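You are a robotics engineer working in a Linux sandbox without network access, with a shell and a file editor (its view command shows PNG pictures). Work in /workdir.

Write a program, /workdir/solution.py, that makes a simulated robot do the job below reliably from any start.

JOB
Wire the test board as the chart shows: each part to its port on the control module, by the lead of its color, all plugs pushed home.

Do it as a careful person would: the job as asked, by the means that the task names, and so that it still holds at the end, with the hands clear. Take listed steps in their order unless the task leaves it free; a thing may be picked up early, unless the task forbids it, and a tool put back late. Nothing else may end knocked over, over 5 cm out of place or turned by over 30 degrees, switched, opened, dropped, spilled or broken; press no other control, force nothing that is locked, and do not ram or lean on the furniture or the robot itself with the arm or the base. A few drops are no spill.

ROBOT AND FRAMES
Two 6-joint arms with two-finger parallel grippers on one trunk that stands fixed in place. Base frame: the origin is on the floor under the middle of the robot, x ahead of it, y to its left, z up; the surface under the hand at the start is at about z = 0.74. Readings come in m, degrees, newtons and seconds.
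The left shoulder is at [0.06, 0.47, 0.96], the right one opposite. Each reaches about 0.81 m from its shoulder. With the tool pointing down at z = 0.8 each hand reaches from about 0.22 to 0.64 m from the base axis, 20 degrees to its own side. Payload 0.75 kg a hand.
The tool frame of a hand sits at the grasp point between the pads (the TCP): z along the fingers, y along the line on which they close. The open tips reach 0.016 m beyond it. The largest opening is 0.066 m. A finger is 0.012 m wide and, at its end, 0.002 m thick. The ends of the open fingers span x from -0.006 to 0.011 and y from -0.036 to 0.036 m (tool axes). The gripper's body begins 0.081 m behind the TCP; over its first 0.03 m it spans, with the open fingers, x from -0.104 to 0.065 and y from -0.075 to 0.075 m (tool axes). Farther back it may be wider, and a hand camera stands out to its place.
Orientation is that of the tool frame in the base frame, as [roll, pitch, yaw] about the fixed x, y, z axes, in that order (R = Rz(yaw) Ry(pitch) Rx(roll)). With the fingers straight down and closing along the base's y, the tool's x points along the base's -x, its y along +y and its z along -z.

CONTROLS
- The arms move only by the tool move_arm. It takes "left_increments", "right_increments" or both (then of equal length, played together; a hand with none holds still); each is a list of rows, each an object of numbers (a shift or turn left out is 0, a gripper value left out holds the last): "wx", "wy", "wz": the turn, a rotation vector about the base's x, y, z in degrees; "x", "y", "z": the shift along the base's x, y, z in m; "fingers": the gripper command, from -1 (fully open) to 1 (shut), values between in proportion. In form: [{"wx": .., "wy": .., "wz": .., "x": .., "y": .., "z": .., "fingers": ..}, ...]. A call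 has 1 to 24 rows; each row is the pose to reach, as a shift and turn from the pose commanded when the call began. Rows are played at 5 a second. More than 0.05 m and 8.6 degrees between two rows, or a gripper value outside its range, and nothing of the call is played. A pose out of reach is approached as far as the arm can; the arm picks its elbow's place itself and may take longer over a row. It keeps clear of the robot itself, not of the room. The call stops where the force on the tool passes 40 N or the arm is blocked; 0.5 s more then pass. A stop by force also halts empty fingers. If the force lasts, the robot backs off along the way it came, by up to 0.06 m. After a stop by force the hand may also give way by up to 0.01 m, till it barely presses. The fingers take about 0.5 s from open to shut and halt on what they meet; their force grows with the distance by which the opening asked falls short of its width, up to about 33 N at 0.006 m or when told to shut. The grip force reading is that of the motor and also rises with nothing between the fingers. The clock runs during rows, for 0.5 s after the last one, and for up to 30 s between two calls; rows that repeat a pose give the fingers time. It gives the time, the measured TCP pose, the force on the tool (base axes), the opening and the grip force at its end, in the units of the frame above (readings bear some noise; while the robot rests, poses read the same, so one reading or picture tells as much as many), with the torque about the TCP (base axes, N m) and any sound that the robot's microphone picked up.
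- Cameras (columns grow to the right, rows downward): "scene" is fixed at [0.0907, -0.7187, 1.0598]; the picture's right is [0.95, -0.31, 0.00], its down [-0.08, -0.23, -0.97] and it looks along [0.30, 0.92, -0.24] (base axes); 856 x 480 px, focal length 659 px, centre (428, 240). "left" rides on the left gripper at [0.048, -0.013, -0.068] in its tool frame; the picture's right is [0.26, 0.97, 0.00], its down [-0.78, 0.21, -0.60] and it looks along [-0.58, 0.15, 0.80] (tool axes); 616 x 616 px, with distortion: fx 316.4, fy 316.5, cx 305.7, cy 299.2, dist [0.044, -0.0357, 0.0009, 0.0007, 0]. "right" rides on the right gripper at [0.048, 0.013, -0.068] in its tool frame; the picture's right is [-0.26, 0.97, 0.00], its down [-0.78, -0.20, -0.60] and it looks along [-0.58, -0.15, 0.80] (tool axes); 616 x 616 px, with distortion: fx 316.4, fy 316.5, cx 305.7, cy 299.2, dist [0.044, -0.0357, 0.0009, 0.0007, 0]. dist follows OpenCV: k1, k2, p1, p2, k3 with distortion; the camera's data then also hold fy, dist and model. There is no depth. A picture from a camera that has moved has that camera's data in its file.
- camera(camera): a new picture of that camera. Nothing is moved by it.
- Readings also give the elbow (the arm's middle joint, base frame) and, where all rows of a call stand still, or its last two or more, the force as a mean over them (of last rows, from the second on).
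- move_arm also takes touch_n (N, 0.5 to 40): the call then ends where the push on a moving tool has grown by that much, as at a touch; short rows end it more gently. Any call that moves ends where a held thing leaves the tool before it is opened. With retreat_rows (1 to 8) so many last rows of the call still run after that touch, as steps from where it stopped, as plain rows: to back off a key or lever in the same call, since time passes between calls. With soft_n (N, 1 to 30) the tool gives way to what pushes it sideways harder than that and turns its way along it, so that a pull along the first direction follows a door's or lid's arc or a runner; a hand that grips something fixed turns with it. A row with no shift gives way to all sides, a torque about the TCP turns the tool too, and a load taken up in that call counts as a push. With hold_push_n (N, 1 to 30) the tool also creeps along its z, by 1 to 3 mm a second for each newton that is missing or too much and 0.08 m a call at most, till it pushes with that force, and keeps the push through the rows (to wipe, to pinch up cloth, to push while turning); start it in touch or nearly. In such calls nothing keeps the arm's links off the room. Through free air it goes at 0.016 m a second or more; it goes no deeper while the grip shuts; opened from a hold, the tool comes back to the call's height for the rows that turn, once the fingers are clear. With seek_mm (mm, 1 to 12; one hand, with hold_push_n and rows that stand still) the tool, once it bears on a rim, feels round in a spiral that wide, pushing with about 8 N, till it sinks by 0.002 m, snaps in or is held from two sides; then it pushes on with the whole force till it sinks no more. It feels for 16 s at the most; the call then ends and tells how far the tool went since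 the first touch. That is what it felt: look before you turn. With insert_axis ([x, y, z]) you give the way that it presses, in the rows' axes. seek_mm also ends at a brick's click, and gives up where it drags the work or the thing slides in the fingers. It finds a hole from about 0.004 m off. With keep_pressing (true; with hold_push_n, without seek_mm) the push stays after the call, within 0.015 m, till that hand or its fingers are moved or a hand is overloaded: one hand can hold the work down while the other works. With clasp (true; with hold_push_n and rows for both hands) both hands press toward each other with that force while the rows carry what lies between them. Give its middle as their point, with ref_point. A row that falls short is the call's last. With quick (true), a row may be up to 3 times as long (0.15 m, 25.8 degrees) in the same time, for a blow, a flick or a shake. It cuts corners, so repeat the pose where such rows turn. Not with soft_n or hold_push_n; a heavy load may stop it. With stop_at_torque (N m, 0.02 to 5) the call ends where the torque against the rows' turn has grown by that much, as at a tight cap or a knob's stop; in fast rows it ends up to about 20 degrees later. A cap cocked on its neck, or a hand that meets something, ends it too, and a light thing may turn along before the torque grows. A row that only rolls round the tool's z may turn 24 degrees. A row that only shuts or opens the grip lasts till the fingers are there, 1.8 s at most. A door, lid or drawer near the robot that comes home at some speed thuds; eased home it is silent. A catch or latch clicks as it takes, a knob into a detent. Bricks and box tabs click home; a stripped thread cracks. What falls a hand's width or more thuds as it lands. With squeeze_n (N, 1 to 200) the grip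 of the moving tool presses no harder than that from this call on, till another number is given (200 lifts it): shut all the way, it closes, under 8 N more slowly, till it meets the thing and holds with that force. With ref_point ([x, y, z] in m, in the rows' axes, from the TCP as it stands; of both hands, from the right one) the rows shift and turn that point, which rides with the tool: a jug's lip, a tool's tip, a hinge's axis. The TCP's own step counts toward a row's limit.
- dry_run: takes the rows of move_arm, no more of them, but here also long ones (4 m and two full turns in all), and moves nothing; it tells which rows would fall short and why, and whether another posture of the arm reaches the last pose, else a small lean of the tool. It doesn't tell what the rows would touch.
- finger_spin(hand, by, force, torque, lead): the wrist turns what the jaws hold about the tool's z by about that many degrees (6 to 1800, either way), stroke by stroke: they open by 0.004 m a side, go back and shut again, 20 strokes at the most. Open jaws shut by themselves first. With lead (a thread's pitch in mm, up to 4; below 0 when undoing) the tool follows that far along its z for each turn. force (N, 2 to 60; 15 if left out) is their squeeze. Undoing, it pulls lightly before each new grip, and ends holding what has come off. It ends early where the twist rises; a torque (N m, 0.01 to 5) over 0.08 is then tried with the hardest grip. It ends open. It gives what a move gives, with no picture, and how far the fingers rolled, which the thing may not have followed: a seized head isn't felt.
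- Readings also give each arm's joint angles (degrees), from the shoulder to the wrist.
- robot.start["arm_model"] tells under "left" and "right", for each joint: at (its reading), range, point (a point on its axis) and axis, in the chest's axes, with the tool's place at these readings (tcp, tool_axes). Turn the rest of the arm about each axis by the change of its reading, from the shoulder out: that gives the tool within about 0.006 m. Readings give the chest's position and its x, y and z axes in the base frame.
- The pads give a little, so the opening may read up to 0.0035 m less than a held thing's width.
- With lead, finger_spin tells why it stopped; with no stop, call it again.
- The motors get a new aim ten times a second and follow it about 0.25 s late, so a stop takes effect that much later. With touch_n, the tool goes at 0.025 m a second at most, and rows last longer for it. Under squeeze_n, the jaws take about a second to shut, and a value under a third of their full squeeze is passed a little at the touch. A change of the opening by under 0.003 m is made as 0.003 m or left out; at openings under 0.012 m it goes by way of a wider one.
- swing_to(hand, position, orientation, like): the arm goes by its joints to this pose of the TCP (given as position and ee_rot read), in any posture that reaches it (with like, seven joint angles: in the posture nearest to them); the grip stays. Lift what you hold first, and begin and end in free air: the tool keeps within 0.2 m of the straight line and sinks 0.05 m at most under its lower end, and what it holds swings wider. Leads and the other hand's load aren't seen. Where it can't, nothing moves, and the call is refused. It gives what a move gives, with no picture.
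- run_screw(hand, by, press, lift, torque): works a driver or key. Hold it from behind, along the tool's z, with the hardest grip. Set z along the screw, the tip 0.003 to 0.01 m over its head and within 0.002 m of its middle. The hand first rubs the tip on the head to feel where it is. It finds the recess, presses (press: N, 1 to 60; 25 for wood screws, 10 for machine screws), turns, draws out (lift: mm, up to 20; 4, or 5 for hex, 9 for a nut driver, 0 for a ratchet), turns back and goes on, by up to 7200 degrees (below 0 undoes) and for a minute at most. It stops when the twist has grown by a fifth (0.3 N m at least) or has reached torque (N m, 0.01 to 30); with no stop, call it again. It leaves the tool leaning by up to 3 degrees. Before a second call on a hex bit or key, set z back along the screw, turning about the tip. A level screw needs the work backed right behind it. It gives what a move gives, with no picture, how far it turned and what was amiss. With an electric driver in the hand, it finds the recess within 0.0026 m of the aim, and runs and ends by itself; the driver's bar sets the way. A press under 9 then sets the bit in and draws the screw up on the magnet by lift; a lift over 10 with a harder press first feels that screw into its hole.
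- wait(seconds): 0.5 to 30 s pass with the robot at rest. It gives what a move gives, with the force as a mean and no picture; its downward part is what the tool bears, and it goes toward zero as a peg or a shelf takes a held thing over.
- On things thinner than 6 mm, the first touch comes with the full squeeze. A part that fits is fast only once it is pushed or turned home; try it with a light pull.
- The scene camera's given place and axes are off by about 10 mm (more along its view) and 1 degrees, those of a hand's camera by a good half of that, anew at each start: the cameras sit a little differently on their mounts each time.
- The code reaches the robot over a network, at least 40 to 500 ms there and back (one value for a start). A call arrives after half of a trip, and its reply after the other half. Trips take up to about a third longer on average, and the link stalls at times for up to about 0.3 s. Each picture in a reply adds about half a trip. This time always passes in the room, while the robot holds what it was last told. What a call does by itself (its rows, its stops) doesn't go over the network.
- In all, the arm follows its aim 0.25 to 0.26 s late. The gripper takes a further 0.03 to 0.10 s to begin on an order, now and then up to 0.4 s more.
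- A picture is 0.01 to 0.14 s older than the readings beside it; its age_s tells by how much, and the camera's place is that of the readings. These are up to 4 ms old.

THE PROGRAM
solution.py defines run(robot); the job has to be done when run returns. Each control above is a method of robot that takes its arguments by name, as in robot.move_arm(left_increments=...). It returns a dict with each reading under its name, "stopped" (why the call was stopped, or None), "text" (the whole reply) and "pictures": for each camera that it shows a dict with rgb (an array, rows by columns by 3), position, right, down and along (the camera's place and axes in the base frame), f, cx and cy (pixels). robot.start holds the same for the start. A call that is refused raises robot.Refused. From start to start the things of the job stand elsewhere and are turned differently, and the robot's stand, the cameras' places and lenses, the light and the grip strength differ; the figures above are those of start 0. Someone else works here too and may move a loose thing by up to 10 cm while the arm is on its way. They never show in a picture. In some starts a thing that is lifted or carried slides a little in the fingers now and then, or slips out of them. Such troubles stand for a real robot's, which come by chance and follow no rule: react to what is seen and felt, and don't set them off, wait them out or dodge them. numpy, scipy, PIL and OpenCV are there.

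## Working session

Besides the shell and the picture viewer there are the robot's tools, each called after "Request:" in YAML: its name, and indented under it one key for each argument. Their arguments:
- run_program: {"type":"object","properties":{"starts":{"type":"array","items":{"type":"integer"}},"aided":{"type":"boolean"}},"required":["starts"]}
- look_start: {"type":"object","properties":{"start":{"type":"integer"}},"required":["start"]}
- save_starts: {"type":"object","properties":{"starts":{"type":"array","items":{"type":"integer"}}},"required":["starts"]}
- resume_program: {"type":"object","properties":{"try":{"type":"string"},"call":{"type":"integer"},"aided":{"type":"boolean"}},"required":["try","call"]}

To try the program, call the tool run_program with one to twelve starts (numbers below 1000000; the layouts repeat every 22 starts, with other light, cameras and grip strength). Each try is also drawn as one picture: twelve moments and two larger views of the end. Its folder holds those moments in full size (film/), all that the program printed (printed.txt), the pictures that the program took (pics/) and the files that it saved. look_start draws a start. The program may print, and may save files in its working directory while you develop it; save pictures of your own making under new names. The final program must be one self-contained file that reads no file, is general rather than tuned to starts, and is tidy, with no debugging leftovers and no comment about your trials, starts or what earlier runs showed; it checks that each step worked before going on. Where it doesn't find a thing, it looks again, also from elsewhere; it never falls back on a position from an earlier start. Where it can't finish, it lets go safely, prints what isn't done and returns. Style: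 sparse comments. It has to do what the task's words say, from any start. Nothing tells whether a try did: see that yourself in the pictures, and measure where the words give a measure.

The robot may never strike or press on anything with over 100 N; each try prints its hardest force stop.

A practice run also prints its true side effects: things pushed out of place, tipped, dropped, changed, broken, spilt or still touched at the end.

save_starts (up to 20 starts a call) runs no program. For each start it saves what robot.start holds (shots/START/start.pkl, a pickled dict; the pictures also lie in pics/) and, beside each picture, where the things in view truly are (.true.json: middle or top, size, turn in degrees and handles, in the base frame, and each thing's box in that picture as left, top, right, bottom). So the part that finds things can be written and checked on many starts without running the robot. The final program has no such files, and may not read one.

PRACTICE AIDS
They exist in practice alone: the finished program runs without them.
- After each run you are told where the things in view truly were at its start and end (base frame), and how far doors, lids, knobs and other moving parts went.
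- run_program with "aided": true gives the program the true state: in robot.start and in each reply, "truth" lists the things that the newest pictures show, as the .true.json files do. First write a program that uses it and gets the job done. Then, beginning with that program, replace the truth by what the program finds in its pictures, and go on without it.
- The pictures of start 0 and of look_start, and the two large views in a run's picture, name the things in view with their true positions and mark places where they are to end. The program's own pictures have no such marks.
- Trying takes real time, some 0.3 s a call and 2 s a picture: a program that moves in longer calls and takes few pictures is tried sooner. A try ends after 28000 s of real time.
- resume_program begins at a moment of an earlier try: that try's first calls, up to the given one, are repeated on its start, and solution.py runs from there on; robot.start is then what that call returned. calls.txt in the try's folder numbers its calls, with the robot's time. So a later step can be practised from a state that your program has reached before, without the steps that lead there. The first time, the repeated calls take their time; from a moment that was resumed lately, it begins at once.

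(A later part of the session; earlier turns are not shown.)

```bash
cd /workdir; cat src/a_geom.py src/e_arm.py src/f_room.py src/g_plan.py
```

```text
import copy
import itertools

import cv2
import numpy as np
from scipy.ndimage import gaussian_filter1d, map_coordinates
from scipy.optimize import least_squares
from scipy.spatial.transform import Rotation

MM = 0.001
DEG = np.pi / 180
TABLE = 0.74


# ---------------------------------------------------------------- poses

def pose(R=np.eye(3), p=(0, 0, 0)):
    T = np.eye(4)
    T[:3, :3], T[:3, 3] = R, p
    return T


def shift(x=0.0, y=0.0, z=0.0):
    return pose(p=(x, y, z))


def turn(axis, angle):
    i, j = {"x": (1, 2), "y": (2, 0), "z": (0, 1)}[axis]
    T = np.eye(4)
    T[i, i] = T[j, j] = np.cos(angle)
    T[j, i], T[i, j] = np.sin(angle), -np.sin(angle)
    return T


def twist(v):
    return pose(Rotation.from_rotvec(v[:3]).as_matrix(), v[3:])


def untwist(T):
    return np.r_[Rotation.from_matrix(T[:3, :3]).as_rotvec(), T[:3, 3]]


def inv(T):
    return pose(T[:3, :3].T, -T[:3, :3].T @ T[:3, 3])


def apply(T, X):
    return np.asarray(X, float) @ T[:3, :3].T + T[:3, 3]


def gap(A, B):
    """Turn and shift from pose B to pose A, in the axes that both are given in."""
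    return np.r_[Rotation.from_matrix(A[:3, :3] @ B[:3, :3].T).as_rotvec(), A[:3, 3] - B[:3, 3]]


def moved(T, v):
    return pose(Rotation.from_rotvec(v[:3]).as_matrix() @ T[:3, :3], T[:3, 3] + v[3:])


def heading(T):
    return np.arctan2(T[1, 0], T[0, 0])


def wrap(a):
    return (a + np.pi) % (2 * np.pi) - np.pi


def norm(v):
    return float(np.linalg.norm(v))


def flat(x, y, z, yaw):
    return shift(x, y, z) @ turn("z", yaw)


def tilted(tilt):
    """The tool pointing down and leaning forward, its camera behind it."""
    return turn("y", np.pi - tilt)


def stance(x, y, z, yaw, tilt):
    return flat(x, y, z, yaw * DEG) @ tilted(tilt * DEG)


def about(point, T):
    return pose(p=point) @ T @ pose(p=-np.asarray(point))


# ---------------------------------------------------------------- arm kinematics

SHOULDER = {"left": np.array([0.06, 0.47, 0.96]), "right": np.array([0.06, -0.47, 0.96])}
UPPER, FORE, HAND = 0.3059, 0.3, 0.2


def forward(side, q):
    return (pose(p=SHOULDER[side]) @ turn("z", q[0]) @ turn("y", q[1]) @ shift(z=UPPER)
            @ turn("y", q[2] - np.pi / 2) @ shift(FORE) @ turn("x", q[3]) @ turn("y", q[4])
            @ turn("x", q[5]) @ shift(HAND) @ turn("y", np.pi / 2))


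def inverse(side, T):
    d = T[:3, 3] - HAND * T[:3, 2] - SHOULDER[side]
    reach = np.clip(norm(d), 0.05, UPPER + FORE - 1e-5)
    lean = np.arctan2(np.hypot(d[0], d[1]), d[2]) - np.arccos(
        (UPPER ** 2 + reach ** 2 - FORE ** 2) / (2 * UPPER * reach))
    bend = np.arccos((reach ** 2 - UPPER ** 2 - FORE ** 2) / (2 * UPPER * FORE))
    yaw = np.arctan2(d[1], d[0])
    M = inv(turn("z", yaw) @ turn("y", lean + bend - np.pi / 2)) @ T @ turn("y", -np.pi / 2)
    roll, pitch = np.arctan2(M[1, 0], -M[2, 0]), np.arccos(np.clip(M[0, 0], -1, 1))
    N = inv(turn("x", roll) @ turn("y", pitch)) @ M
    return np.array([yaw, lean, bend, roll, pitch, np.arctan2(N[2, 1], N[1, 1])])


def jacobian(side, q):
    T = forward(side, q)
    return np.array([gap(forward(side, q + 1e-5 * e), T) / 1e-5 for e in np.eye(6)]).T


# ---------------------------------------------------------------- one arm

DEAD_BAND = np.array([0.1, 0.85, 0.35, 0.15, 0.2, 0.15]) * DEG
DROOP = np.array([0, 2.3, 1.5, 3, 3, 0]) * DEG
STIFFNESS = np.array([78, 290, 250, 52, 120, 6])
LOWEST = np.array([-170, -95, 8, -130, 10, -172]) * DEG
HIGHEST = np.array([170, 70, 160, 130, 122, 172]) * DEG
FULL_OPENING = 0.066
ROW_KEYS = ("wx", "wy", "wz", "x", "y", "z")


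def steps_between(A, B, shift_step, turn_step):
    g = gap(B, A)
    n = int(max(norm(g[3:]) / shift_step, norm(g[:3]) / turn_step)) + 1
    return [moved(A, g * (i + 1) / n) for i in range(n)]


class Arm:
    """Moves are given as true poses; `offsets` tells how far the joints are from their readings."""

    def __init__(self, robot, side):
        self.robot, self.side = robot, side
        self.offsets, self.slack, self.dead_band = np.zeros(6), np.zeros(6), DEAD_BAND
        self.pressing, self.snapped, self.popped = None, False, False
        self.take(robot.start)
        view = View(robot.start["pictures"][side])
        self.nominal = inv(view.T) @ forward(side, self.read)
        self.mount, self.gains = self.nominal, np.ones(3)

    def take(self, reply):
        R = Rotation.from_euler("xyz", reply[self.side + "_ee_rot"], degrees=True).as_matrix()
        self.read = inverse(self.side, pose(R, reply[self.side + "_position"]))
        self.opening = reply[self.side + "_opening"]
        self.reply = reply

    @property
    def joints(self):
        return self.read + self.offsets

    @property
    def tool(self):
        return forward(self.side, self.joints)

    def margin(self, q):
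        """Degrees that are left to the nearest end of a joint's useful range."""
        read = q - self.offsets
        return float(np.minimum(read - LOWEST, HIGHEST - read).min() / DEG)

    def aim(self, read, slack, force=(0, 0, 0)):
        """The command under which the soft joints rest at these readings and push with this force."""
        J = jacobian(self.side, read)
        return forward(self.side, read + self.dead_band * slack + DROOP * J[5] + J[3:].T @ force / STIFFNESS)

    def play(self, rows, opening=None, **options):
        rows = [dict(zip(ROW_KEYS, map(float, np.r_[row[:3] / DEG, row[3:]]))) for row in rows]
        if opening is not None:
            rows[0]["fingers"] = float(np.clip(1 - 2 * opening / FULL_OPENING, -1, 1))
        self.take(self.robot.move_arm(**{self.side + "_increments": rows}, **options))
        self.snapped |= "snap" in self.reply["text"]
        self.popped |= "pop" in self.reply["text"]
        return self.reply["stopped"]

    def follow(self, path, opening=None, rest=1, forces=None, **options):
        """Go through these joint angles, each joint led by its dead band. Tells why it stopped, if it did."""
        aims = [self.aim(self.read, self.slack) if self.pressing is None else self.pressing]
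        slacks, before = [self.slack], self.joints
        for q, force in zip(path, np.zeros((len(path), 3)) if forces is None else forces):
            slack = np.where(np.abs(q - before) > 0.03 * DEG, np.sign(q - before), slacks[-1])
            more = steps_between(aims[-1], self.aim(q - self.offsets, slack, force), 0.048, 8.3 * DEG)
            aims, slacks, before = aims + more, slacks + [slack] * len(more), q
        aims, slacks = aims + aims[-1:] * rest, slacks + slacks[-1:] * rest
        self.pressing = None if forces is None else aims[-1]
        for first in range(0, len(aims) - 1, 24):
            rows = [gap(T, aims[first]) for T in aims[first + 1:first + 25]]
            self.slack = slacks[first + len(rows)]
            stopped = self.play(rows, opening, **options)
            if stopped:
                self.pressing = None
                return stopped
        return None

    def press(self, poses, forces):
        """Go through these poses in touch with something, pushing on it with these forces."""
        return self.follow([inverse(self.side, T) for T in poses], forces=forces)

    def reach(self, target):
        """Go slowly to a pose at which the hand may touch something. Tells by how much it is missed."""
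        for _ in range(2):
            poses = steps_between(self.tool, target, 0.008, 6 * DEG)
            self.pressing = None
            self.press(poses, np.zeros((len(poses), 3)))
            miss = gap(self.tool, target)[3:]
            note("   miss", miss / MM, self.reply[self.side + "_ft_force"])  #D
            if norm(miss) < 0.003 or miss[2] > 0.003:
                break
        return miss

    def relax(self):
        if self.pressing is not None:
            rest = steps_between(self.pressing, self.aim(self.read, np.zeros(6)), 0.025, 3 * DEG)
            self.play([gap(T, self.pressing) for T in rest + rest[-1:]])
            self.pressing, self.slack = None, np.zeros(6)

    def feel_dead_band(self):
        short = []
        for way in (1, -1) * 4:
            q = self.joints + way * np.array([1, -1, 1.5, 1.5, -1.5, 1.5]) * DEG
            self.follow([q])
            short.append(self.slack * (q - self.joints))
        self.dead_band = np.clip(self.dead_band + np.median(short[1:], 0) / 2, 0.4 * DEAD_BAND, 1.5 * DEAD_BAND)
        note("dead band", self.side, (self.dead_band / DEG).round(2).tolist(), (np.array(short[1:]) / DEG / 2).std(0).round(2).tolist())  #D

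    def line(self, A, B, step=0.03):
        return [inverse(self.side, T) for T in steps_between(A, B, step, 6 * DEG)]

    def sweep(self, a, b, step=0.04):
        """Evenly spaced joint angles from a to b."""
        fine = [a + (b - a) * s for s in np.linspace(0, 1, 13)]
        gaps = [gap(forward(self.side, q), forward(self.side, p)) for p, q in zip(fine, fine[1:])]
        n = int(12 * max(max(norm(g[3:]) / step, norm(g[:3]) / (7.5 * DEG)) for g in gaps)) + 1
        return [a + (b - a) * (i + 1) / n for i in range(n)]

    def slide(self, target, step=0.03, **options):
        return self.follow(self.line(self.tool, target, step), **options)

    def glide(self, poses, step):
        return self.follow([q for A, B in zip([self.tool] + poses, poses) for q in self.line(A, B, step)])

    def travel(self, target, height, opening=None, step=0.035):
        """Rise to a height, cross over and come down on the target."""
        start, end = (shift(z=max(0, height - T[2, 3])) @ T for T in (self.tool, target))
        crossing = self.line(start, end, step)
        jumps = np.abs(np.diff([inverse(self.side, start)] + crossing, axis=0))
        if jumps.max() > 25 * DEG or min(map(self.margin, crossing)) < min(0, self.margin(crossing[-1])):
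            crossing = []
            for q in self.sweep(inverse(self.side, start), inverse(self.side, end), step):
                T = forward(self.side, q)
                crossing.append(inverse(self.side, shift(z=height - T[2, 3]) @ T) if T[2, 3] < height - MM else q)
        rise = self.line(self.tool, start, step) if start[2, 3] > self.tool[2, 3] + MM else []
        descent = self.line(end, target, 0.6 * step) if end[2, 3] > target[2, 3] + MM else []
        return self.follow(rise + crossing + descent, opening)

    def grip(self, opening):
        return self.play([np.zeros(6)] * 4, opening)

    def look(self):
        view = View(self.robot.camera(camera=self.side)["pictures"][self.side], self.gains)
        self.read = inverse(self.side, view.T @ self.nominal)
        view.T = self.tool @ inv(self.mount)
        for body in finger_bodies(self.opening):
            view.blocked |= view.hull(apply(self.mount, body), 4)
        return view

# ---------------------------------------------------------------- where the board and the arms truly are

class Survey:
    """Kalman filter over the joint offsets of both arms and the board's place and heading."""

    def __init__(self, arms):
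        self.arms = arms
        self.state = np.r_[np.zeros(12), 0.5, 0.1, TABLE + SOCKET_HEIGHT, 0]
        joints = np.array([0.8, 1, 1.2, 3.5, 2.5, 3.5]) * DEG
        self.cov = np.diag(np.r_[joints, joints, 0.3, 0.3, 0.005, 10 * DEG] ** 2)

    @property
    def board(self):
        return flat(*self.state[12:])

    @property
    def table(self):
        return self.state[14] - SOCKET_HEIGHT

    def socket(self, name):
        return self.board @ shift(y=SOCKETS[name] * MM)

    def add(self, arm, view, fit):
        """Learn from a fit of the board, unless it contradicts what is known."""
        mine = np.arange(6) + 6 * self.arms.index(arm)
        cov = self.cov.copy()
        cov[mine, mine] += (0.08 * DEG) ** 2
        noise = (np.linalg.inv(fit.info + np.diag([10.0] * 3 + [100.0] * 3))
                 + np.diag([0.35 * DEG] * 3 + [1.2 * MM] * 3) ** 2)

        def miss(x):
            seen = arm.mount @ inv(forward(arm.side, arm.read + x[mine])) @ flat(*x[12:])
            return untwist(inv(fit.T @ fit.to_pivot) @ seen @ fit.to_pivot)

        x = self.state
        for _ in range(3):
            e = miss(x)
            H = np.array([miss(x + 1e-6 * d) - e for d in np.eye(len(x))]).T / 1e-6
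            surprise = e + H @ (self.state - x)
            S = H @ cov @ H.T + noise
            gain = cov @ H.T @ np.linalg.inv(S)
            x = self.state - gain @ surprise
        if surprise @ np.linalg.solve(S, surprise) > 60:
            return False
        self.state, self.cov = x, cov - gain @ H @ cov
        for i, each in enumerate(self.arms):
            each.offsets = x[6 * i:6 * i + 6]
        view.T = arm.tool @ inv(arm.mount)
        return True

    def fit_board(self, arm, view, taken=(), radius=12):
        """The board's fit near where it is expected; None if too little of it is seen."""
        prior, image, model = inv(view.T) @ self.board, board_image(view), board_model(taken)
        start = slide_edges(view, slopes(view, image), model(prior), prior, radius, 3)
        loose = radius / 12
        fit = Fit(view, image, model, prior, loose * np.array([0.8 * DEG] * 3 + [3 * MM] * 3), (6, 4, 3, 2), 1.0,
                  start, apply(inv(prior), arm.mount[:3, 3]))
        return fit if fit.share > 0.55 and fit.count > 50 else None


def white_gains(view, fit):
    """Colour gains that make the board's labels a neutral 200."""
    X = np.array([[x, y + s, PLATE_TOP] for y in SOCKETS.values() if abs(y) > MODULE
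                  for x in range(-24, -5, 2) for s in range(-25, 26, 2)]) * MM
    u = view.pixels(apply(fit.T, X))
    colours = nearest(view.rgb, u[view.sees(u) & ~behind(inv(fit.T)[:3, 3], X, BOARD_BODIES)])
    if len(colours) < 60:
        return None
    grey = colours.mean(1)
    return 200 / np.median(colours[grey >= np.percentile(grey, 55)], 0)

# ---------------------------------------------------------------- which hand can do what

PAD, FINGER_END = np.array([3.7, 0, 11.5]) * MM, np.array([4.8, 0, 16]) * MM
FINGER_TIPS = np.array([[x, y, 16] for x in (-0.3, 10) for y in (-17, 17)]) * MM
HAND_POINTS = np.array([[x, s * y, z] for s in (1, -1) for x, y, z in (
    (-8, 28, -8), (14, 28, -8), (-22, 45, -46), (22, 45, -46), (-28, 75, -81), (28, 75, -81),
    (-104, 30, -81), (66, 34, -57))]) * MM
WRIST_POINTS = np.array([[x, s * y, z] for s in (1, -1) for x, y, z in (
    (-26, 108, -175), (26, 108, -175), (90, 0, -100), (0, 52, 0))]) * MM
TRUNK_FRONT = 0.155
OBSTACLES = np.r_[BOARD_BODIES, np.array([[[27, PLATE_ENDS[0], -38], [120, PLATE_ENDS[1], 30]],
                                          [[125, -500, -38], [400, 500, 300]],
                                          [[-35, 430, -38], [120, 700, 95]]]) * MM]
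SOCKET_TILTS = range(10, 41, 5)
TABLE_TILTS = range(-20, 41, 5)


def grasp(tilt, back=None, lift=0):
    """The tool in a plug's frame. A strongly tilted hand is for far sockets and grips farther back."""
    back = np.interp(tilt, (25, 40), (15.5, 18.5)) if back is None else back
    return shift(-back * MM, 0, (0.5 + lift) * MM) @ tilted(tilt * DEG) @ pose(p=-PAD)


def backed(T, distance):
    return T @ shift(z=-distance)


def finger_space(opening, height):
    """Points in and between the ends of the open fingers."""
    half = opening / MM / 2 + 2.5
    return np.array([[x, y, 16 - up] for up in np.arange(0, height, 2.5) for y in np.linspace(-half, half, 15)
                     for x in np.arange(-0.3 - 0.35 * up, 11 + 0.2 * up, 2.5)]) * MM


def needed_space(grip, opening):
    """Points (plug's frame) that must be free: between the open fingers, and over the plug ahead of them."""
    ahead = np.mgrid[apply(grip, PAD)[0] / MM:11:2.5, -5:6:2.5, 10:40:2.5].reshape(3, -1).T
    X = np.r_[apply(grip, finger_space(opening, 42)) / MM, ahead]
    return X[(np.abs(X[:, 1]) > BODY[1, 1] + 1) | (X[:, 2] > BODY[1, 2] + 1)] * MM


def around_cable(slant):
    return (0.016 + 0.010 * abs(np.sin(slant * DEG))) / np.cos(slant * DEG)


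class Planner:
    def __init__(self, survey):
        self.survey = survey

    def clearance(self, T):
        """Millimetres between the hand at this pose and what stands on the bench."""
        X = apply(inv(self.survey.board) @ T, HAND_POINTS)
        outside = np.maximum(OBSTACLES[:, :1] - X, X - OBSTACLES[:, 1:]).max(2)
        return float(min(outside.min(), X[:, 2].min() + SOCKET_HEIGHT) / MM)

    def ease(self, arm, *poses):
        """How comfortably the arm goes through these poses, close to each other; below 0 it doesn't."""
        ease, rolls = 8.0, []
        for T in poses:
            q = inverse(arm.side, T)
            from_shoulder = norm((T[:3, 3] - SHOULDER[arm.side])[:2]) - 0.2
            from_trunk = apply(forward(arm.side, q - arm.offsets), WRIST_POINTS)[:, 0].min() - TRUNK_FRONT
            ease = min(ease, arm.margin(q), self.clearance(T), from_shoulder / MM, from_trunk / MM)
            rolls.append(q[5])
        return ease - 40 * bool(np.any(np.abs(np.diff(rolls)) > np.pi))

    def ease_above(self, arm, *poses):
        return self.ease(arm, backed(poses[0], 0.05), *poses, *(backed(T, 0.05) for T in poses[1:][-1:]))

    def ways_in(self, name):
        """The arms and tilts that serve a socket, with how well they do."""
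        socket = self.survey.socket(name)
        ways = {(arm, tilt): min(self.ease(arm, socket @ shift(x, 0, z) @ grasp(tilt))
                                 for x, z in ((0, 0), (-0.035, 0.035)))
                for arm in self.survey.arms for tilt in SOCKET_TILTS}
        enough = min(4.0, max(ways.values()) - 0.8)
        return {way: ease - 0.05 * abs(way[1] - 22) for way, ease in ways.items() if ease >= enough}

    def skew(self, arm, socket, held):
        """The slight turn of the plug that keeps the shoulder short of its stop at a far socket."""
        for angle in np.arange(0, 3.6, 0.5) * DEG * (-1 if arm.side == "left" else 1):
            q = inverse(arm.side, socket @ shift(-3 * MM) @ turn("z", angle) @ inv(held))
            if q[1] - arm.offsets[1] < HIGHEST[1] - 1 * DEG:
                break
        return turn("z", angle)

    def grasps(self, plug, name, sideways):
        """The arms and tilts with which a plug can be taken up, and what each is worth."""
        ways = self.ways_in(name)
        inserting = {arm for arm, _ in ways}
        options = {}
        for arm, tilt in itertools.product(self.survey.arms, TABLE_TILTS):
            ease = self.ease_above(arm, plug @ grasp(tilt))
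            if ease > 1:
                worth = 30 + ways[arm, tilt] if (arm, tilt) in ways else 18 * (arm in inserting) - 0.1 * abs(tilt - 20)
                options[arm, tilt] = (-0.3 * abs(tilt) if sideways else worth) + min(ease, 5)
        return options

    def lookout(self, arm, place):
        """The steepest pose from which the hand's camera has a place on the table in plain view."""
        for tilt, yaw in itertools.product((-10, 0, 10, 20, 30), (0, 20, -20)):
            T = backed(stance(place[0] - 0.02, place[1], self.survey.table, yaw, tilt), 0.23)
            if self.ease(arm, T) > 2:
                return T, tilt
        return None, np.inf

    def cable_grip(self, plug, place, angle, pull):
        """The cost, arm, pose and opening for taking a plug's cable where it runs at this angle."""
        options = []
        for arm, flip, slant, tilt in itertools.product(self.survey.arms, (0, 180), range(-60, 61, 15), (0, -12, 12, -24)):
            yaw = wrap(angle + (flip + slant) * DEG)
            options.append(((slant / 20) ** 2 + abs(tilt) / 8 + abs(yaw), arm,
                            flat(*place, yaw) @ tilted(tilt * DEG) @ pose(p=-FINGER_END), around_cable(slant)))
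        for cost, arm, T, opening in sorted(options, key=lambda option: option[0]):
            if self.ease_above(arm, T, pose(p=pull) @ T) > 1:
                X = apply(inv(plug) @ T, finger_space(opening + 0.008, 22)) / MM
                if not np.any(np.all((X > BODY[0] - [9, 4, 9]) & (X < BODY[1] + [14, 4, 4]), 1)):
                    return cost, arm, T, opening
        return np.inf, None, None, None

    def tug(self, plug, cable, anchor, room):
        """How to pull a cable, given as rows of length, x, y and angle, so that its plug comes to lie free."""
        def free(places, enough):
            return np.minimum(room[tuple(Map.cell(places).T)], enough)

        middle, to_board = apply(plug, MIDDLE), inv(self.survey.board)
        angles, lengths = (grid.ravel() for grid in np.meshgrid(np.arange(0, 360, 20) * DEG, (0.04, 0.06, 0.08, 0.11)))
        pulls = np.c_[np.cos(angles), np.sin(angles), 0 * angles] * lengths[:, None]
        choices = []
        for length, x, y, angle in cable:
            place = np.array([x, y, self.survey.table])
            ends = place + pulls
            taut = np.minimum(1, norm(middle - place) / np.linalg.norm(middle - ends, axis=1, keepdims=True))
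            trailing = ends + (middle - ends) * taut
            lands = trailing + np.exp(-(length / 0.06) ** 2) * (middle + pulls - trailing)
            x, y, _ = apply(to_board, lands).T
            astray = np.max([0.285 - lands[:, 0], 0.25 - ends[:, 0], x + 0.075, np.abs(y - 0.02) - 0.3, 0 * x], 0)
            if anchor is not None:
                reach = max(norm(place - anchor), 0.31 - length)
                astray += 3 * np.maximum(np.linalg.norm(ends - anchor, axis=1) - reach, 0)
            crossing = np.mean([free(start + s * (end - start), 10) for start, end in ((place, ends), (middle, lands))
                                for s in (0.25, 0.5, 0.75, 1)], 0)
            worth = (free(lands, 36) + 5 * free(place, 16) + 2 * crossing - 800 * astray - 50 * lengths - 60 * length
                     - 40 * np.maximum(-np.cos(angles - angle) - 0.2, 0))
            choices.append((worth.max(), place, angle, pulls[worth.argmax()]))
        best, best_worth = None, -np.inf
        for worth, place, angle, pull in sorted(choices, key=lambda choice: -choice[0]):
            if worth < best_worth:
                break
            cost, *grip = self.cable_grip(plug, place, angle, pull)
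            if worth - cost > best_worth:
                best, best_worth = (*grip, angle, pull), worth - cost
        return best

    def spot(self, plug, anchor, room, turns, worth):
        """A free place on the table near a plug, within its lead's reach of the anchor, by `worth`."""
        middle, board = apply(plug, MIDDLE), self.survey.board
        farthest = 1.0 if anchor is None else max(0.3, norm((middle - anchor)[:2]) - 0.01)
        spots = []
        for x, y, change in itertools.product(np.arange(-0.26, -0.079, 0.015), np.arange(-0.29, 0.33, 0.015), turns):
            place = apply(board, [x, y, 0.008 - SOCKET_HEIGHT])
            way = norm((place - middle)[:2])
            if place[0] < 0.275 or way > 0.3 or (anchor is not None and norm((place - anchor)[:2]) > farthest):
                continue
            spot = lying(place, heading(plug) + change * DEG)
            free = room[tuple(Map.cell(apply(spot, [[0.005, 0, 0], [-0.014, 0, 0], [-0.035, 0, 0]])).T)].min()
            spots.append((0.5 * min(free, 28) + min(free, 14) - 40 * way - 0.03 * abs(change), spot))
        best, best_worth = None, -np.inf
        for value, spot in sorted(spots, key=lambda s: -s[0]):
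            if value < best_worth:
                break
            value += worth(spot)
            if value > best_worth:
                best, best_worth = spot, value
        return best
```

```bash
cd /workdir; cat src/h_bench.py src/j_job.py; cat tmp/hooks.py
```

```text
# ---------------------------------------------------------------- looking over the bench

WIRING = {"red": ("heater", "port 3"), "blue": ("inlet valve", "port 1"), "yellow": ("door switch", "port 5"),
          "green": ("wash motor", "port 2"), "white": ("sensor", "port 4")}
PARKED = {"left": stance(0.33, 0.45, 1.0, 0, 0), "right": stance(0.33, -0.42, 1.0, 0, 0)}
BOARD_VIEWS = {"left": [(0.42, 0.14, 0.90, 0, 45), (0.40, 0.05, 0.87, 45, 10), (0.38, 0.28, 0.88, -40, 20),
                        (0.38, 0.22, 0.92, 0, 35), (0.44, 0.10, 0.93, 0, 30)],
               "right": [(0.42, -0.02, 0.90, 0, 45), (0.38, -0.10, 0.87, -40, 15), (0.36, -0.05, 0.87, 60, 30),
                         (0.38, -0.10, 0.92, 0, 35), (0.44, -0.06, 0.93, 0, 30)]}
LOOKOUTS = [(-0.17, 0.20), (-0.17, -0.20), (-0.25, -0.24), (-0.25, 0.16), (-0.11, 0.24), (-0.11, -0.2), (-0.11, 0.02),
            (-0.25, -0.04), (-0.22, 0.34), (-0.11, 0.38)]
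BOARD_SPACE = [[-2, -900, -38], [900, 900, 40]]
LABEL_SPACE = [[PLATE_FRONT - 1, PLATE_ENDS[0], -38], [0, PLATE_ENDS[1], -26]]
TABLE_SPACE = [[-300, -330, -39], [0, 520, -38]]
HIGH = 0.87


class Failed(Exception):
    """A step did not work."""


class Bench:
    def __init__(self, robot):
        self.arms = {side: Arm(robot, side) for side in ("left", "right")}
        self.survey = Survey(list(self.arms.values()))
        self.planner = Planner(self.survey)
        self.start_views = {side: View(robot.start["pictures"][side]) for side in self.arms}
        self.parked, self.seated = set(), {}
        self.last_seen = {colour: [] for colour in WIRING}
        self.clutter = {colour: np.zeros(Map.SIZE, bool) for colour in WIRING}

    def park(self, arm):
        for _ in range(3):
            if arm.side not in self.parked and not arm.travel(PARKED[arm.side], HIGH, FULL_OPENING):
                self.parked.add(arm.side)

    def use(self, arm):
        for other in self.arms.values():
            if other is not arm:
                self.park(other)
        self.parked.discard(arm.side)

    def calibrate(self):
        for side, arm in self.arms.items():
            view = self.start_views[side]
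            for place in BOARD_VIEWS[side]:
                fit = find_mount(view, arm.nominal, arm.opening)
                note("mount", side, round(fit.share, 2), untwist(inv(arm.nominal) @ fit.T) * U)  #D
                if fit.share > 0.7:
                    arm.mount = fit.T
                    break
                self.use(arm)
                arm.travel(stance(*place), HIGH, FULL_OPENING)
                view = arm.look()
                view.blocked[:] = 0
            self.use(arm)
            good = 0
            for place in BOARD_VIEWS[side] * 2:
                arm.travel(stance(*place), HIGH, FULL_OPENING)
                view = arm.look()
                fit = self.survey.fit_board(arm, view, radius=24) if good else search_board(view, arm.mount[:3, 3])
                if fit and self.survey.add(arm, view, fit):
                    gains = None if good else white_gains(view, fit)
                    arm.gains = arm.gains if gains is None else gains
                    good += 1
                if good == 3:
                    break
            if not good:
                raise Failed("the board was not found")
            arm.travel(stance(0.44, 0.15 if side == "left" else -0.15, 0.86, 0, 15), HIGH)
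            arm.feel_dead_band()
        note("board", self.survey.state[12:] * [1e3, 1e3, 1e3, 57.3], self.survey.state[:12] / DEG)  #D

    def fit_board(self, arm, view):
        """The board's fit, with the leads in front of it left out."""
        view = copy.copy(view)
        leads = np.any([coloured(view, colour) for colour in ("red", "green", "blue")], 0)
        view.blocked = view.blocked | cv2.dilate(leads.astype(np.uint8), disc(3))
        return self.survey.fit_board(arm, view, self.seated)

    def see(self, arm):
        """A picture, and the board's pose in its camera's frame."""
        view = arm.look()
        fit = self.fit_board(arm, view)
        return view, fit.T if fit and self.survey.add(arm, view, fit) else inv(view.T) @ self.survey.board

    def leads_in(self, view, board):
        """Masks of the leads in a picture, by colour, without the board and the plugs that stick in it."""
        def region(*boxes):
            mask = behind(inv(board)[:3, 3], far, np.array(boxes) * MM, 0).reshape(pixels.shape[:2])
            return cv2.resize(np.uint8(mask), view.blocked.shape[::-1], interpolation=cv2.INTER_NEAREST) > 0

        pixels = np.dstack(np.meshgrid(*(np.arange(1.5, size, 4) for size in view.size)))
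        far = apply(inv(board), view.rays(pixels))
        free = ~region(BOARD_SPACE, *(BODY + [[-2, SOCKETS[name] - 2, -2], [2, SOCKETS[name] + 2, 2]] for name in self.seated))
        wood = region(TABLE_SPACE) & ~region(LABEL_SPACE)
        return {colour: coloured(view, colour) & free & (wood | (colour != "white")) for colour in WIRING}

    def look_at(self, place, colours, hands):
        """Sightings of the loose plugs of these colours around a place, by colour."""
        def cost(arm):
            return (lookouts[arm][1] + 12 * (arm.side in self.parked) + 12 * (arm not in hands)
                    + 80 * abs(place[1] - SHOULDER[arm.side][1]))

        lookouts = {arm: self.planner.lookout(arm, place) for arm in self.arms.values()}
        arm = min(lookouts, key=cost)
        if lookouts[arm][0] is None:
            return {}
        self.use(arm)
        arm.travel(lookouts[arm][0], HIGH, FULL_OPENING)
        view, board = self.see(arm)
        table, masks = self.survey.table, self.leads_in(view, board)
        visible = Map.of(view, (view.blocked == 0).astype(np.uint8), table) > 0
        for colour, mask in masks.items():
            self.clutter[colour][visible] = Map.of(view, mask.astype(np.uint8), table + 0.005)[visible] > 0
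        found = {colour: [Sighting(view, fit, masks, colour) for fit in find_plugs(view, colour, table, masks[colour])
                          if norm((apply(view.T @ fit.T, MIDDLE) - view.T[:3, 3])[:2]) < 0.25] for colour in colours}
        note(" look", arm.side, (np.array(place) / MM).round(), lookouts[arm][1], {c: [show(s.plug) for s in p] for c, p in found.items() if p})  #D
        return found

    def scan(self, wanted, hint=None, hands=()):
        """Look at one place after another until so many loose plugs of each colour are found."""
        places = [apply(self.survey.board, [x, y, 0])[:2] for x, y in LOOKOUTS]
        if hint is not None:
            places = [hint] + sorted(places, key=lambda place: norm((place - hint) * [1.5, 1]))
        found = {colour: [] for colour in wanted}
        for place in places:
            missing = [colour for colour in wanted if len(found[colour]) < wanted[colour]]
            if not missing:
                break
            for colour, sightings in self.look_at(place, missing, hands).items():
                for new in sightings:
                    if all(norm((new.middle - old.middle)[:2]) > 0.025 for old in found[colour]):
                        found[colour].append(new)
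        return found

    def room(self, colour):
        """Distance to the nearest other lead, in mm, over the map."""
        others = np.any([mask for other, mask in self.clutter.items() if other != colour], 0)
        return cv2.distanceTransform((~others).astype(np.uint8), cv2.DIST_L2, 3)

    def anchor(self, colour):
        """Where a lead's cable leaves the plug that is home; None if neither is."""
        ends = [apply(self.survey.socket(name), [BOOT_END * MM, 0, 0]) for name in WIRING[colour] if name in self.seated]
        return ends[0] if ends else None

    def stands_out(self, view, board, name):
        """How far the plug stands out of this socket, in mm; None if it isn't seen there."""
        socket = board @ shift(y=SOCKETS[name] * MM)
        plug = seated_plug(view, self.seated[name], socket)
        note("  check", name, plug and (round(plug.share, 2), plug.count, untwist(inv(socket) @ plug.T) * U))  #D
        return -(inv(socket) @ plug.T)[0, 3] / MM if plug else None

# ---------------------------------------------------------------- the job

def expected_place(bench, colour, name):
    """Where the loose plug for a socket was last seen, drawn after the lead's other end if that is home."""
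    side = np.sign(2 * SOCKETS[name] - sum(map(SOCKETS.get, WIRING[colour])))
    place = max(bench.last_seen[colour], key=lambda place: side * place[1], default=None)
    anchor = bench.anchor(colour)
    if place is None or anchor is None:
        return place
    return anchor[:2] + (place - anchor[:2]) * min(1, 0.345 / norm(place - anchor[:2]))


def find_end(bench, errand):
    """A sighting of the loose plug for a socket, well in view: of two, the one on the socket's side."""
    colour = errand.colour
    side = np.sign(SOCKETS[errand.name] - SOCKETS[WIRING[colour][1]])
    found = bench.scan({colour: 1}, errand.hint, errand.hands)[colour]
    if len(found) == 1 and side * np.sin(heading(found[0].plug)) < 0 and errand.arm is None and bench.anchor(colour) is None:
        found = bench.scan({colour: 2}, errand.hint, errand.hands)[colour] or found
    if not found:
        return None
    if errand.arm is None:
        best = max(found, key=lambda sighting: side * sighting.middle[1])
    else:
        best = min(found, key=lambda sighting: norm(sighting.middle[:2] - errand.hint))
    if best.shows(apply(best.plug, corners([[-75, -28, 0], [15, 28, 0]]) * MM))[1].any():
        again = bench.look_at(best.middle[:2], [colour], errand.hands).get(colour, [])
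        best = next((sighting for sighting in again if norm(sighting.middle - best.middle) < 0.03), best)
    return best


def wire(bench, errands):
    """Plug in a lead, at its part first, so that it is pulled and not pushed over the table."""
    for errand in errands:
        if errand.hint is None:
            errand.hint = expected_place(bench, errand.colour, errand.name)
        for _ in range(10):
            if errand.name in bench.seated:
                break
            checkpoint(bench)  #D
            sighting = find_end(bench, errand)
            if sighting is None:
                return
            if errand.step(sighting):
                bench.seated[errand.name] = errand.colour
                note("SEATED", errand.colour, errand.name, round(errand.arm.reply["t"]))  #D


def work(bench):
    """Wire the leads, the one nearest to the board first, until a round of inspection finds all plugs home."""
    order = sorted(WIRING, key=lambda colour: -np.mean([place[0] for place in bench.last_seen[colour]] or [0]))
    errands = {name: Errand(bench, colour, name) for colour in order for name in WIRING[colour]}
    doubts = dict.fromkeys(SOCKETS, 0)
    for _ in range(5):
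        for colour in order:
            wire(bench, [errands[name] for name in WIRING[colour]])
        checkpoint(bench)  #D
        doubted = [name for name in SOCKETS if name in bench.seated and doubts[name] < 2 and not errands[name].inspect()]
        note("DOUBTED", doubted)  #D
        for name in doubted:
            doubts[name] = doubts[name] + 1 if name in bench.seated else 0
        if not doubted and len(bench.seated) == len(SOCKETS):
            return


def run(robot):
    bench = Bench(robot)
    try:
        bench.calibrate()
        bench.last_seen = {colour: [sighting.middle[:2] for sighting in found]
                           for colour, found in bench.scan(dict.fromkeys(WIRING, 2)).items()}
        work(bench)
    except (Failed, robot.Refused) as why:
        print("Stopped:", why)
    for arm in bench.arms.values():
        bench.park(arm)
    missing = [f"{colour} to {name}" for colour, names in WIRING.items() for name in names if name not in bench.seated]
    print("Not done: " + ", ".join(missing) if missing else "All ten plugs are home.")

# ---- development hooks
import pickle as _pk, traceback as _tb
np.set_printoptions(suppress=True,precision=1,linewidth=200,floatmode='maxprec')
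LOG=[]; U=np.array([57.3,57.3,57.3,1e3,1e3,1e3]); _JOB=[]; _OUT=[]
def note(*a): _OUT.append(' '.join(map(str,a)))
def show(P):
    m=apply(P,MIDDLE)*1e3; e=Rotation.from_matrix(P[:3,:3]).as_euler('xyz',degrees=True)
    return '(%.0f %.0f %.0f | r%.0f p%.0f h%.0f)'%(*m,*e)
class Spy:
    def __init__(s,robot): s.r=robot; s.start=robot.start; s.Refused=robot.Refused; s.n=0; s.np=0
    def __getattr__(s,name):
        def call(**kw):
            r=getattr(s.r,name)(**kw); s.n+=1
            e={k:v for k,v in r.items() if k!='pictures'}
            if name=='camera':
                p=dict(r['pictures'][kw['camera']]); p['png']=cv2.imencode('.jpg',p.pop('rgb'),[1,97,cv2.IMWRITE_JPEG_SAMPLING_FACTOR,cv2.IMWRITE_JPEG_SAMPLING_FACTOR_444])[1]; e['pic']=p
                if _JOB and kw['camera']!='scene':
                    j=_JOB[0]; a=j.arms[kw['camera']]
                    e['ctx']=dict(state=j.survey.state.copy(),mount=a.mount,gains=a.gains,opening=a.opening,seated=dict(j.seated),nominal=a.nominal,side=a.side,caller=[f.name for f in _tb.extract_stack()[-6:-1]])
                note(f'      [call {s.n} pic {s.np} {kw["camera"]}]'); s.np+=1
            else:
                extra=[l for l in r['text'].split('\n') if l.startswith(('heard','stopped')) or 'reach' in l or 'since' in l or 'left the' in l]
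                if extra: note(f'      [call {s.n}]',' | '.join(x[:150] for x in extra))
            LOG.append((name,kw,e)); return r
        return call
_init=Bench.__init__
def _new(s,robot): _init(s,robot); _JOB[:]=[s]
Bench.__init__=_new
STATES={}
def checkpoint(b):
    import zlib
    STATES[len(LOG)]=zlib.compress(_pk.dumps(dict(state=b.survey.state.tolist(),cov=b.survey.cov.tolist(),seated=dict(b.seated),parked=set(b.parked),last_seen={c:[P.tolist() for P in v] for c,v in b.last_seen.items()},clutter={c:np.packbits(m).tobytes() for c,m in b.clutter.items()},arms={s:{k:np.array(getattr(a,k)).tolist() for k in ('mount','gains','nominal','slack','dead_band')} for s,a in b.arms.items()})))
    note('  checkpoint',len(LOG))
_run=run
def run(robot):
    spy=Spy(robot)
    try: _run(spy)
    except Exception: note(_tb.format_exc()); print(_tb.format_exc())
    finally:
        _pk.dump(LOG,open('log.pkl','wb')); _pk.dump(STATES,open('states.pkl','wb')); open('trace.txt','w').write('\n'.join(_OUT)+'\n')
        print(' ; '.join(l for l in _OUT if l.startswith('FAILED'))[:600])
```

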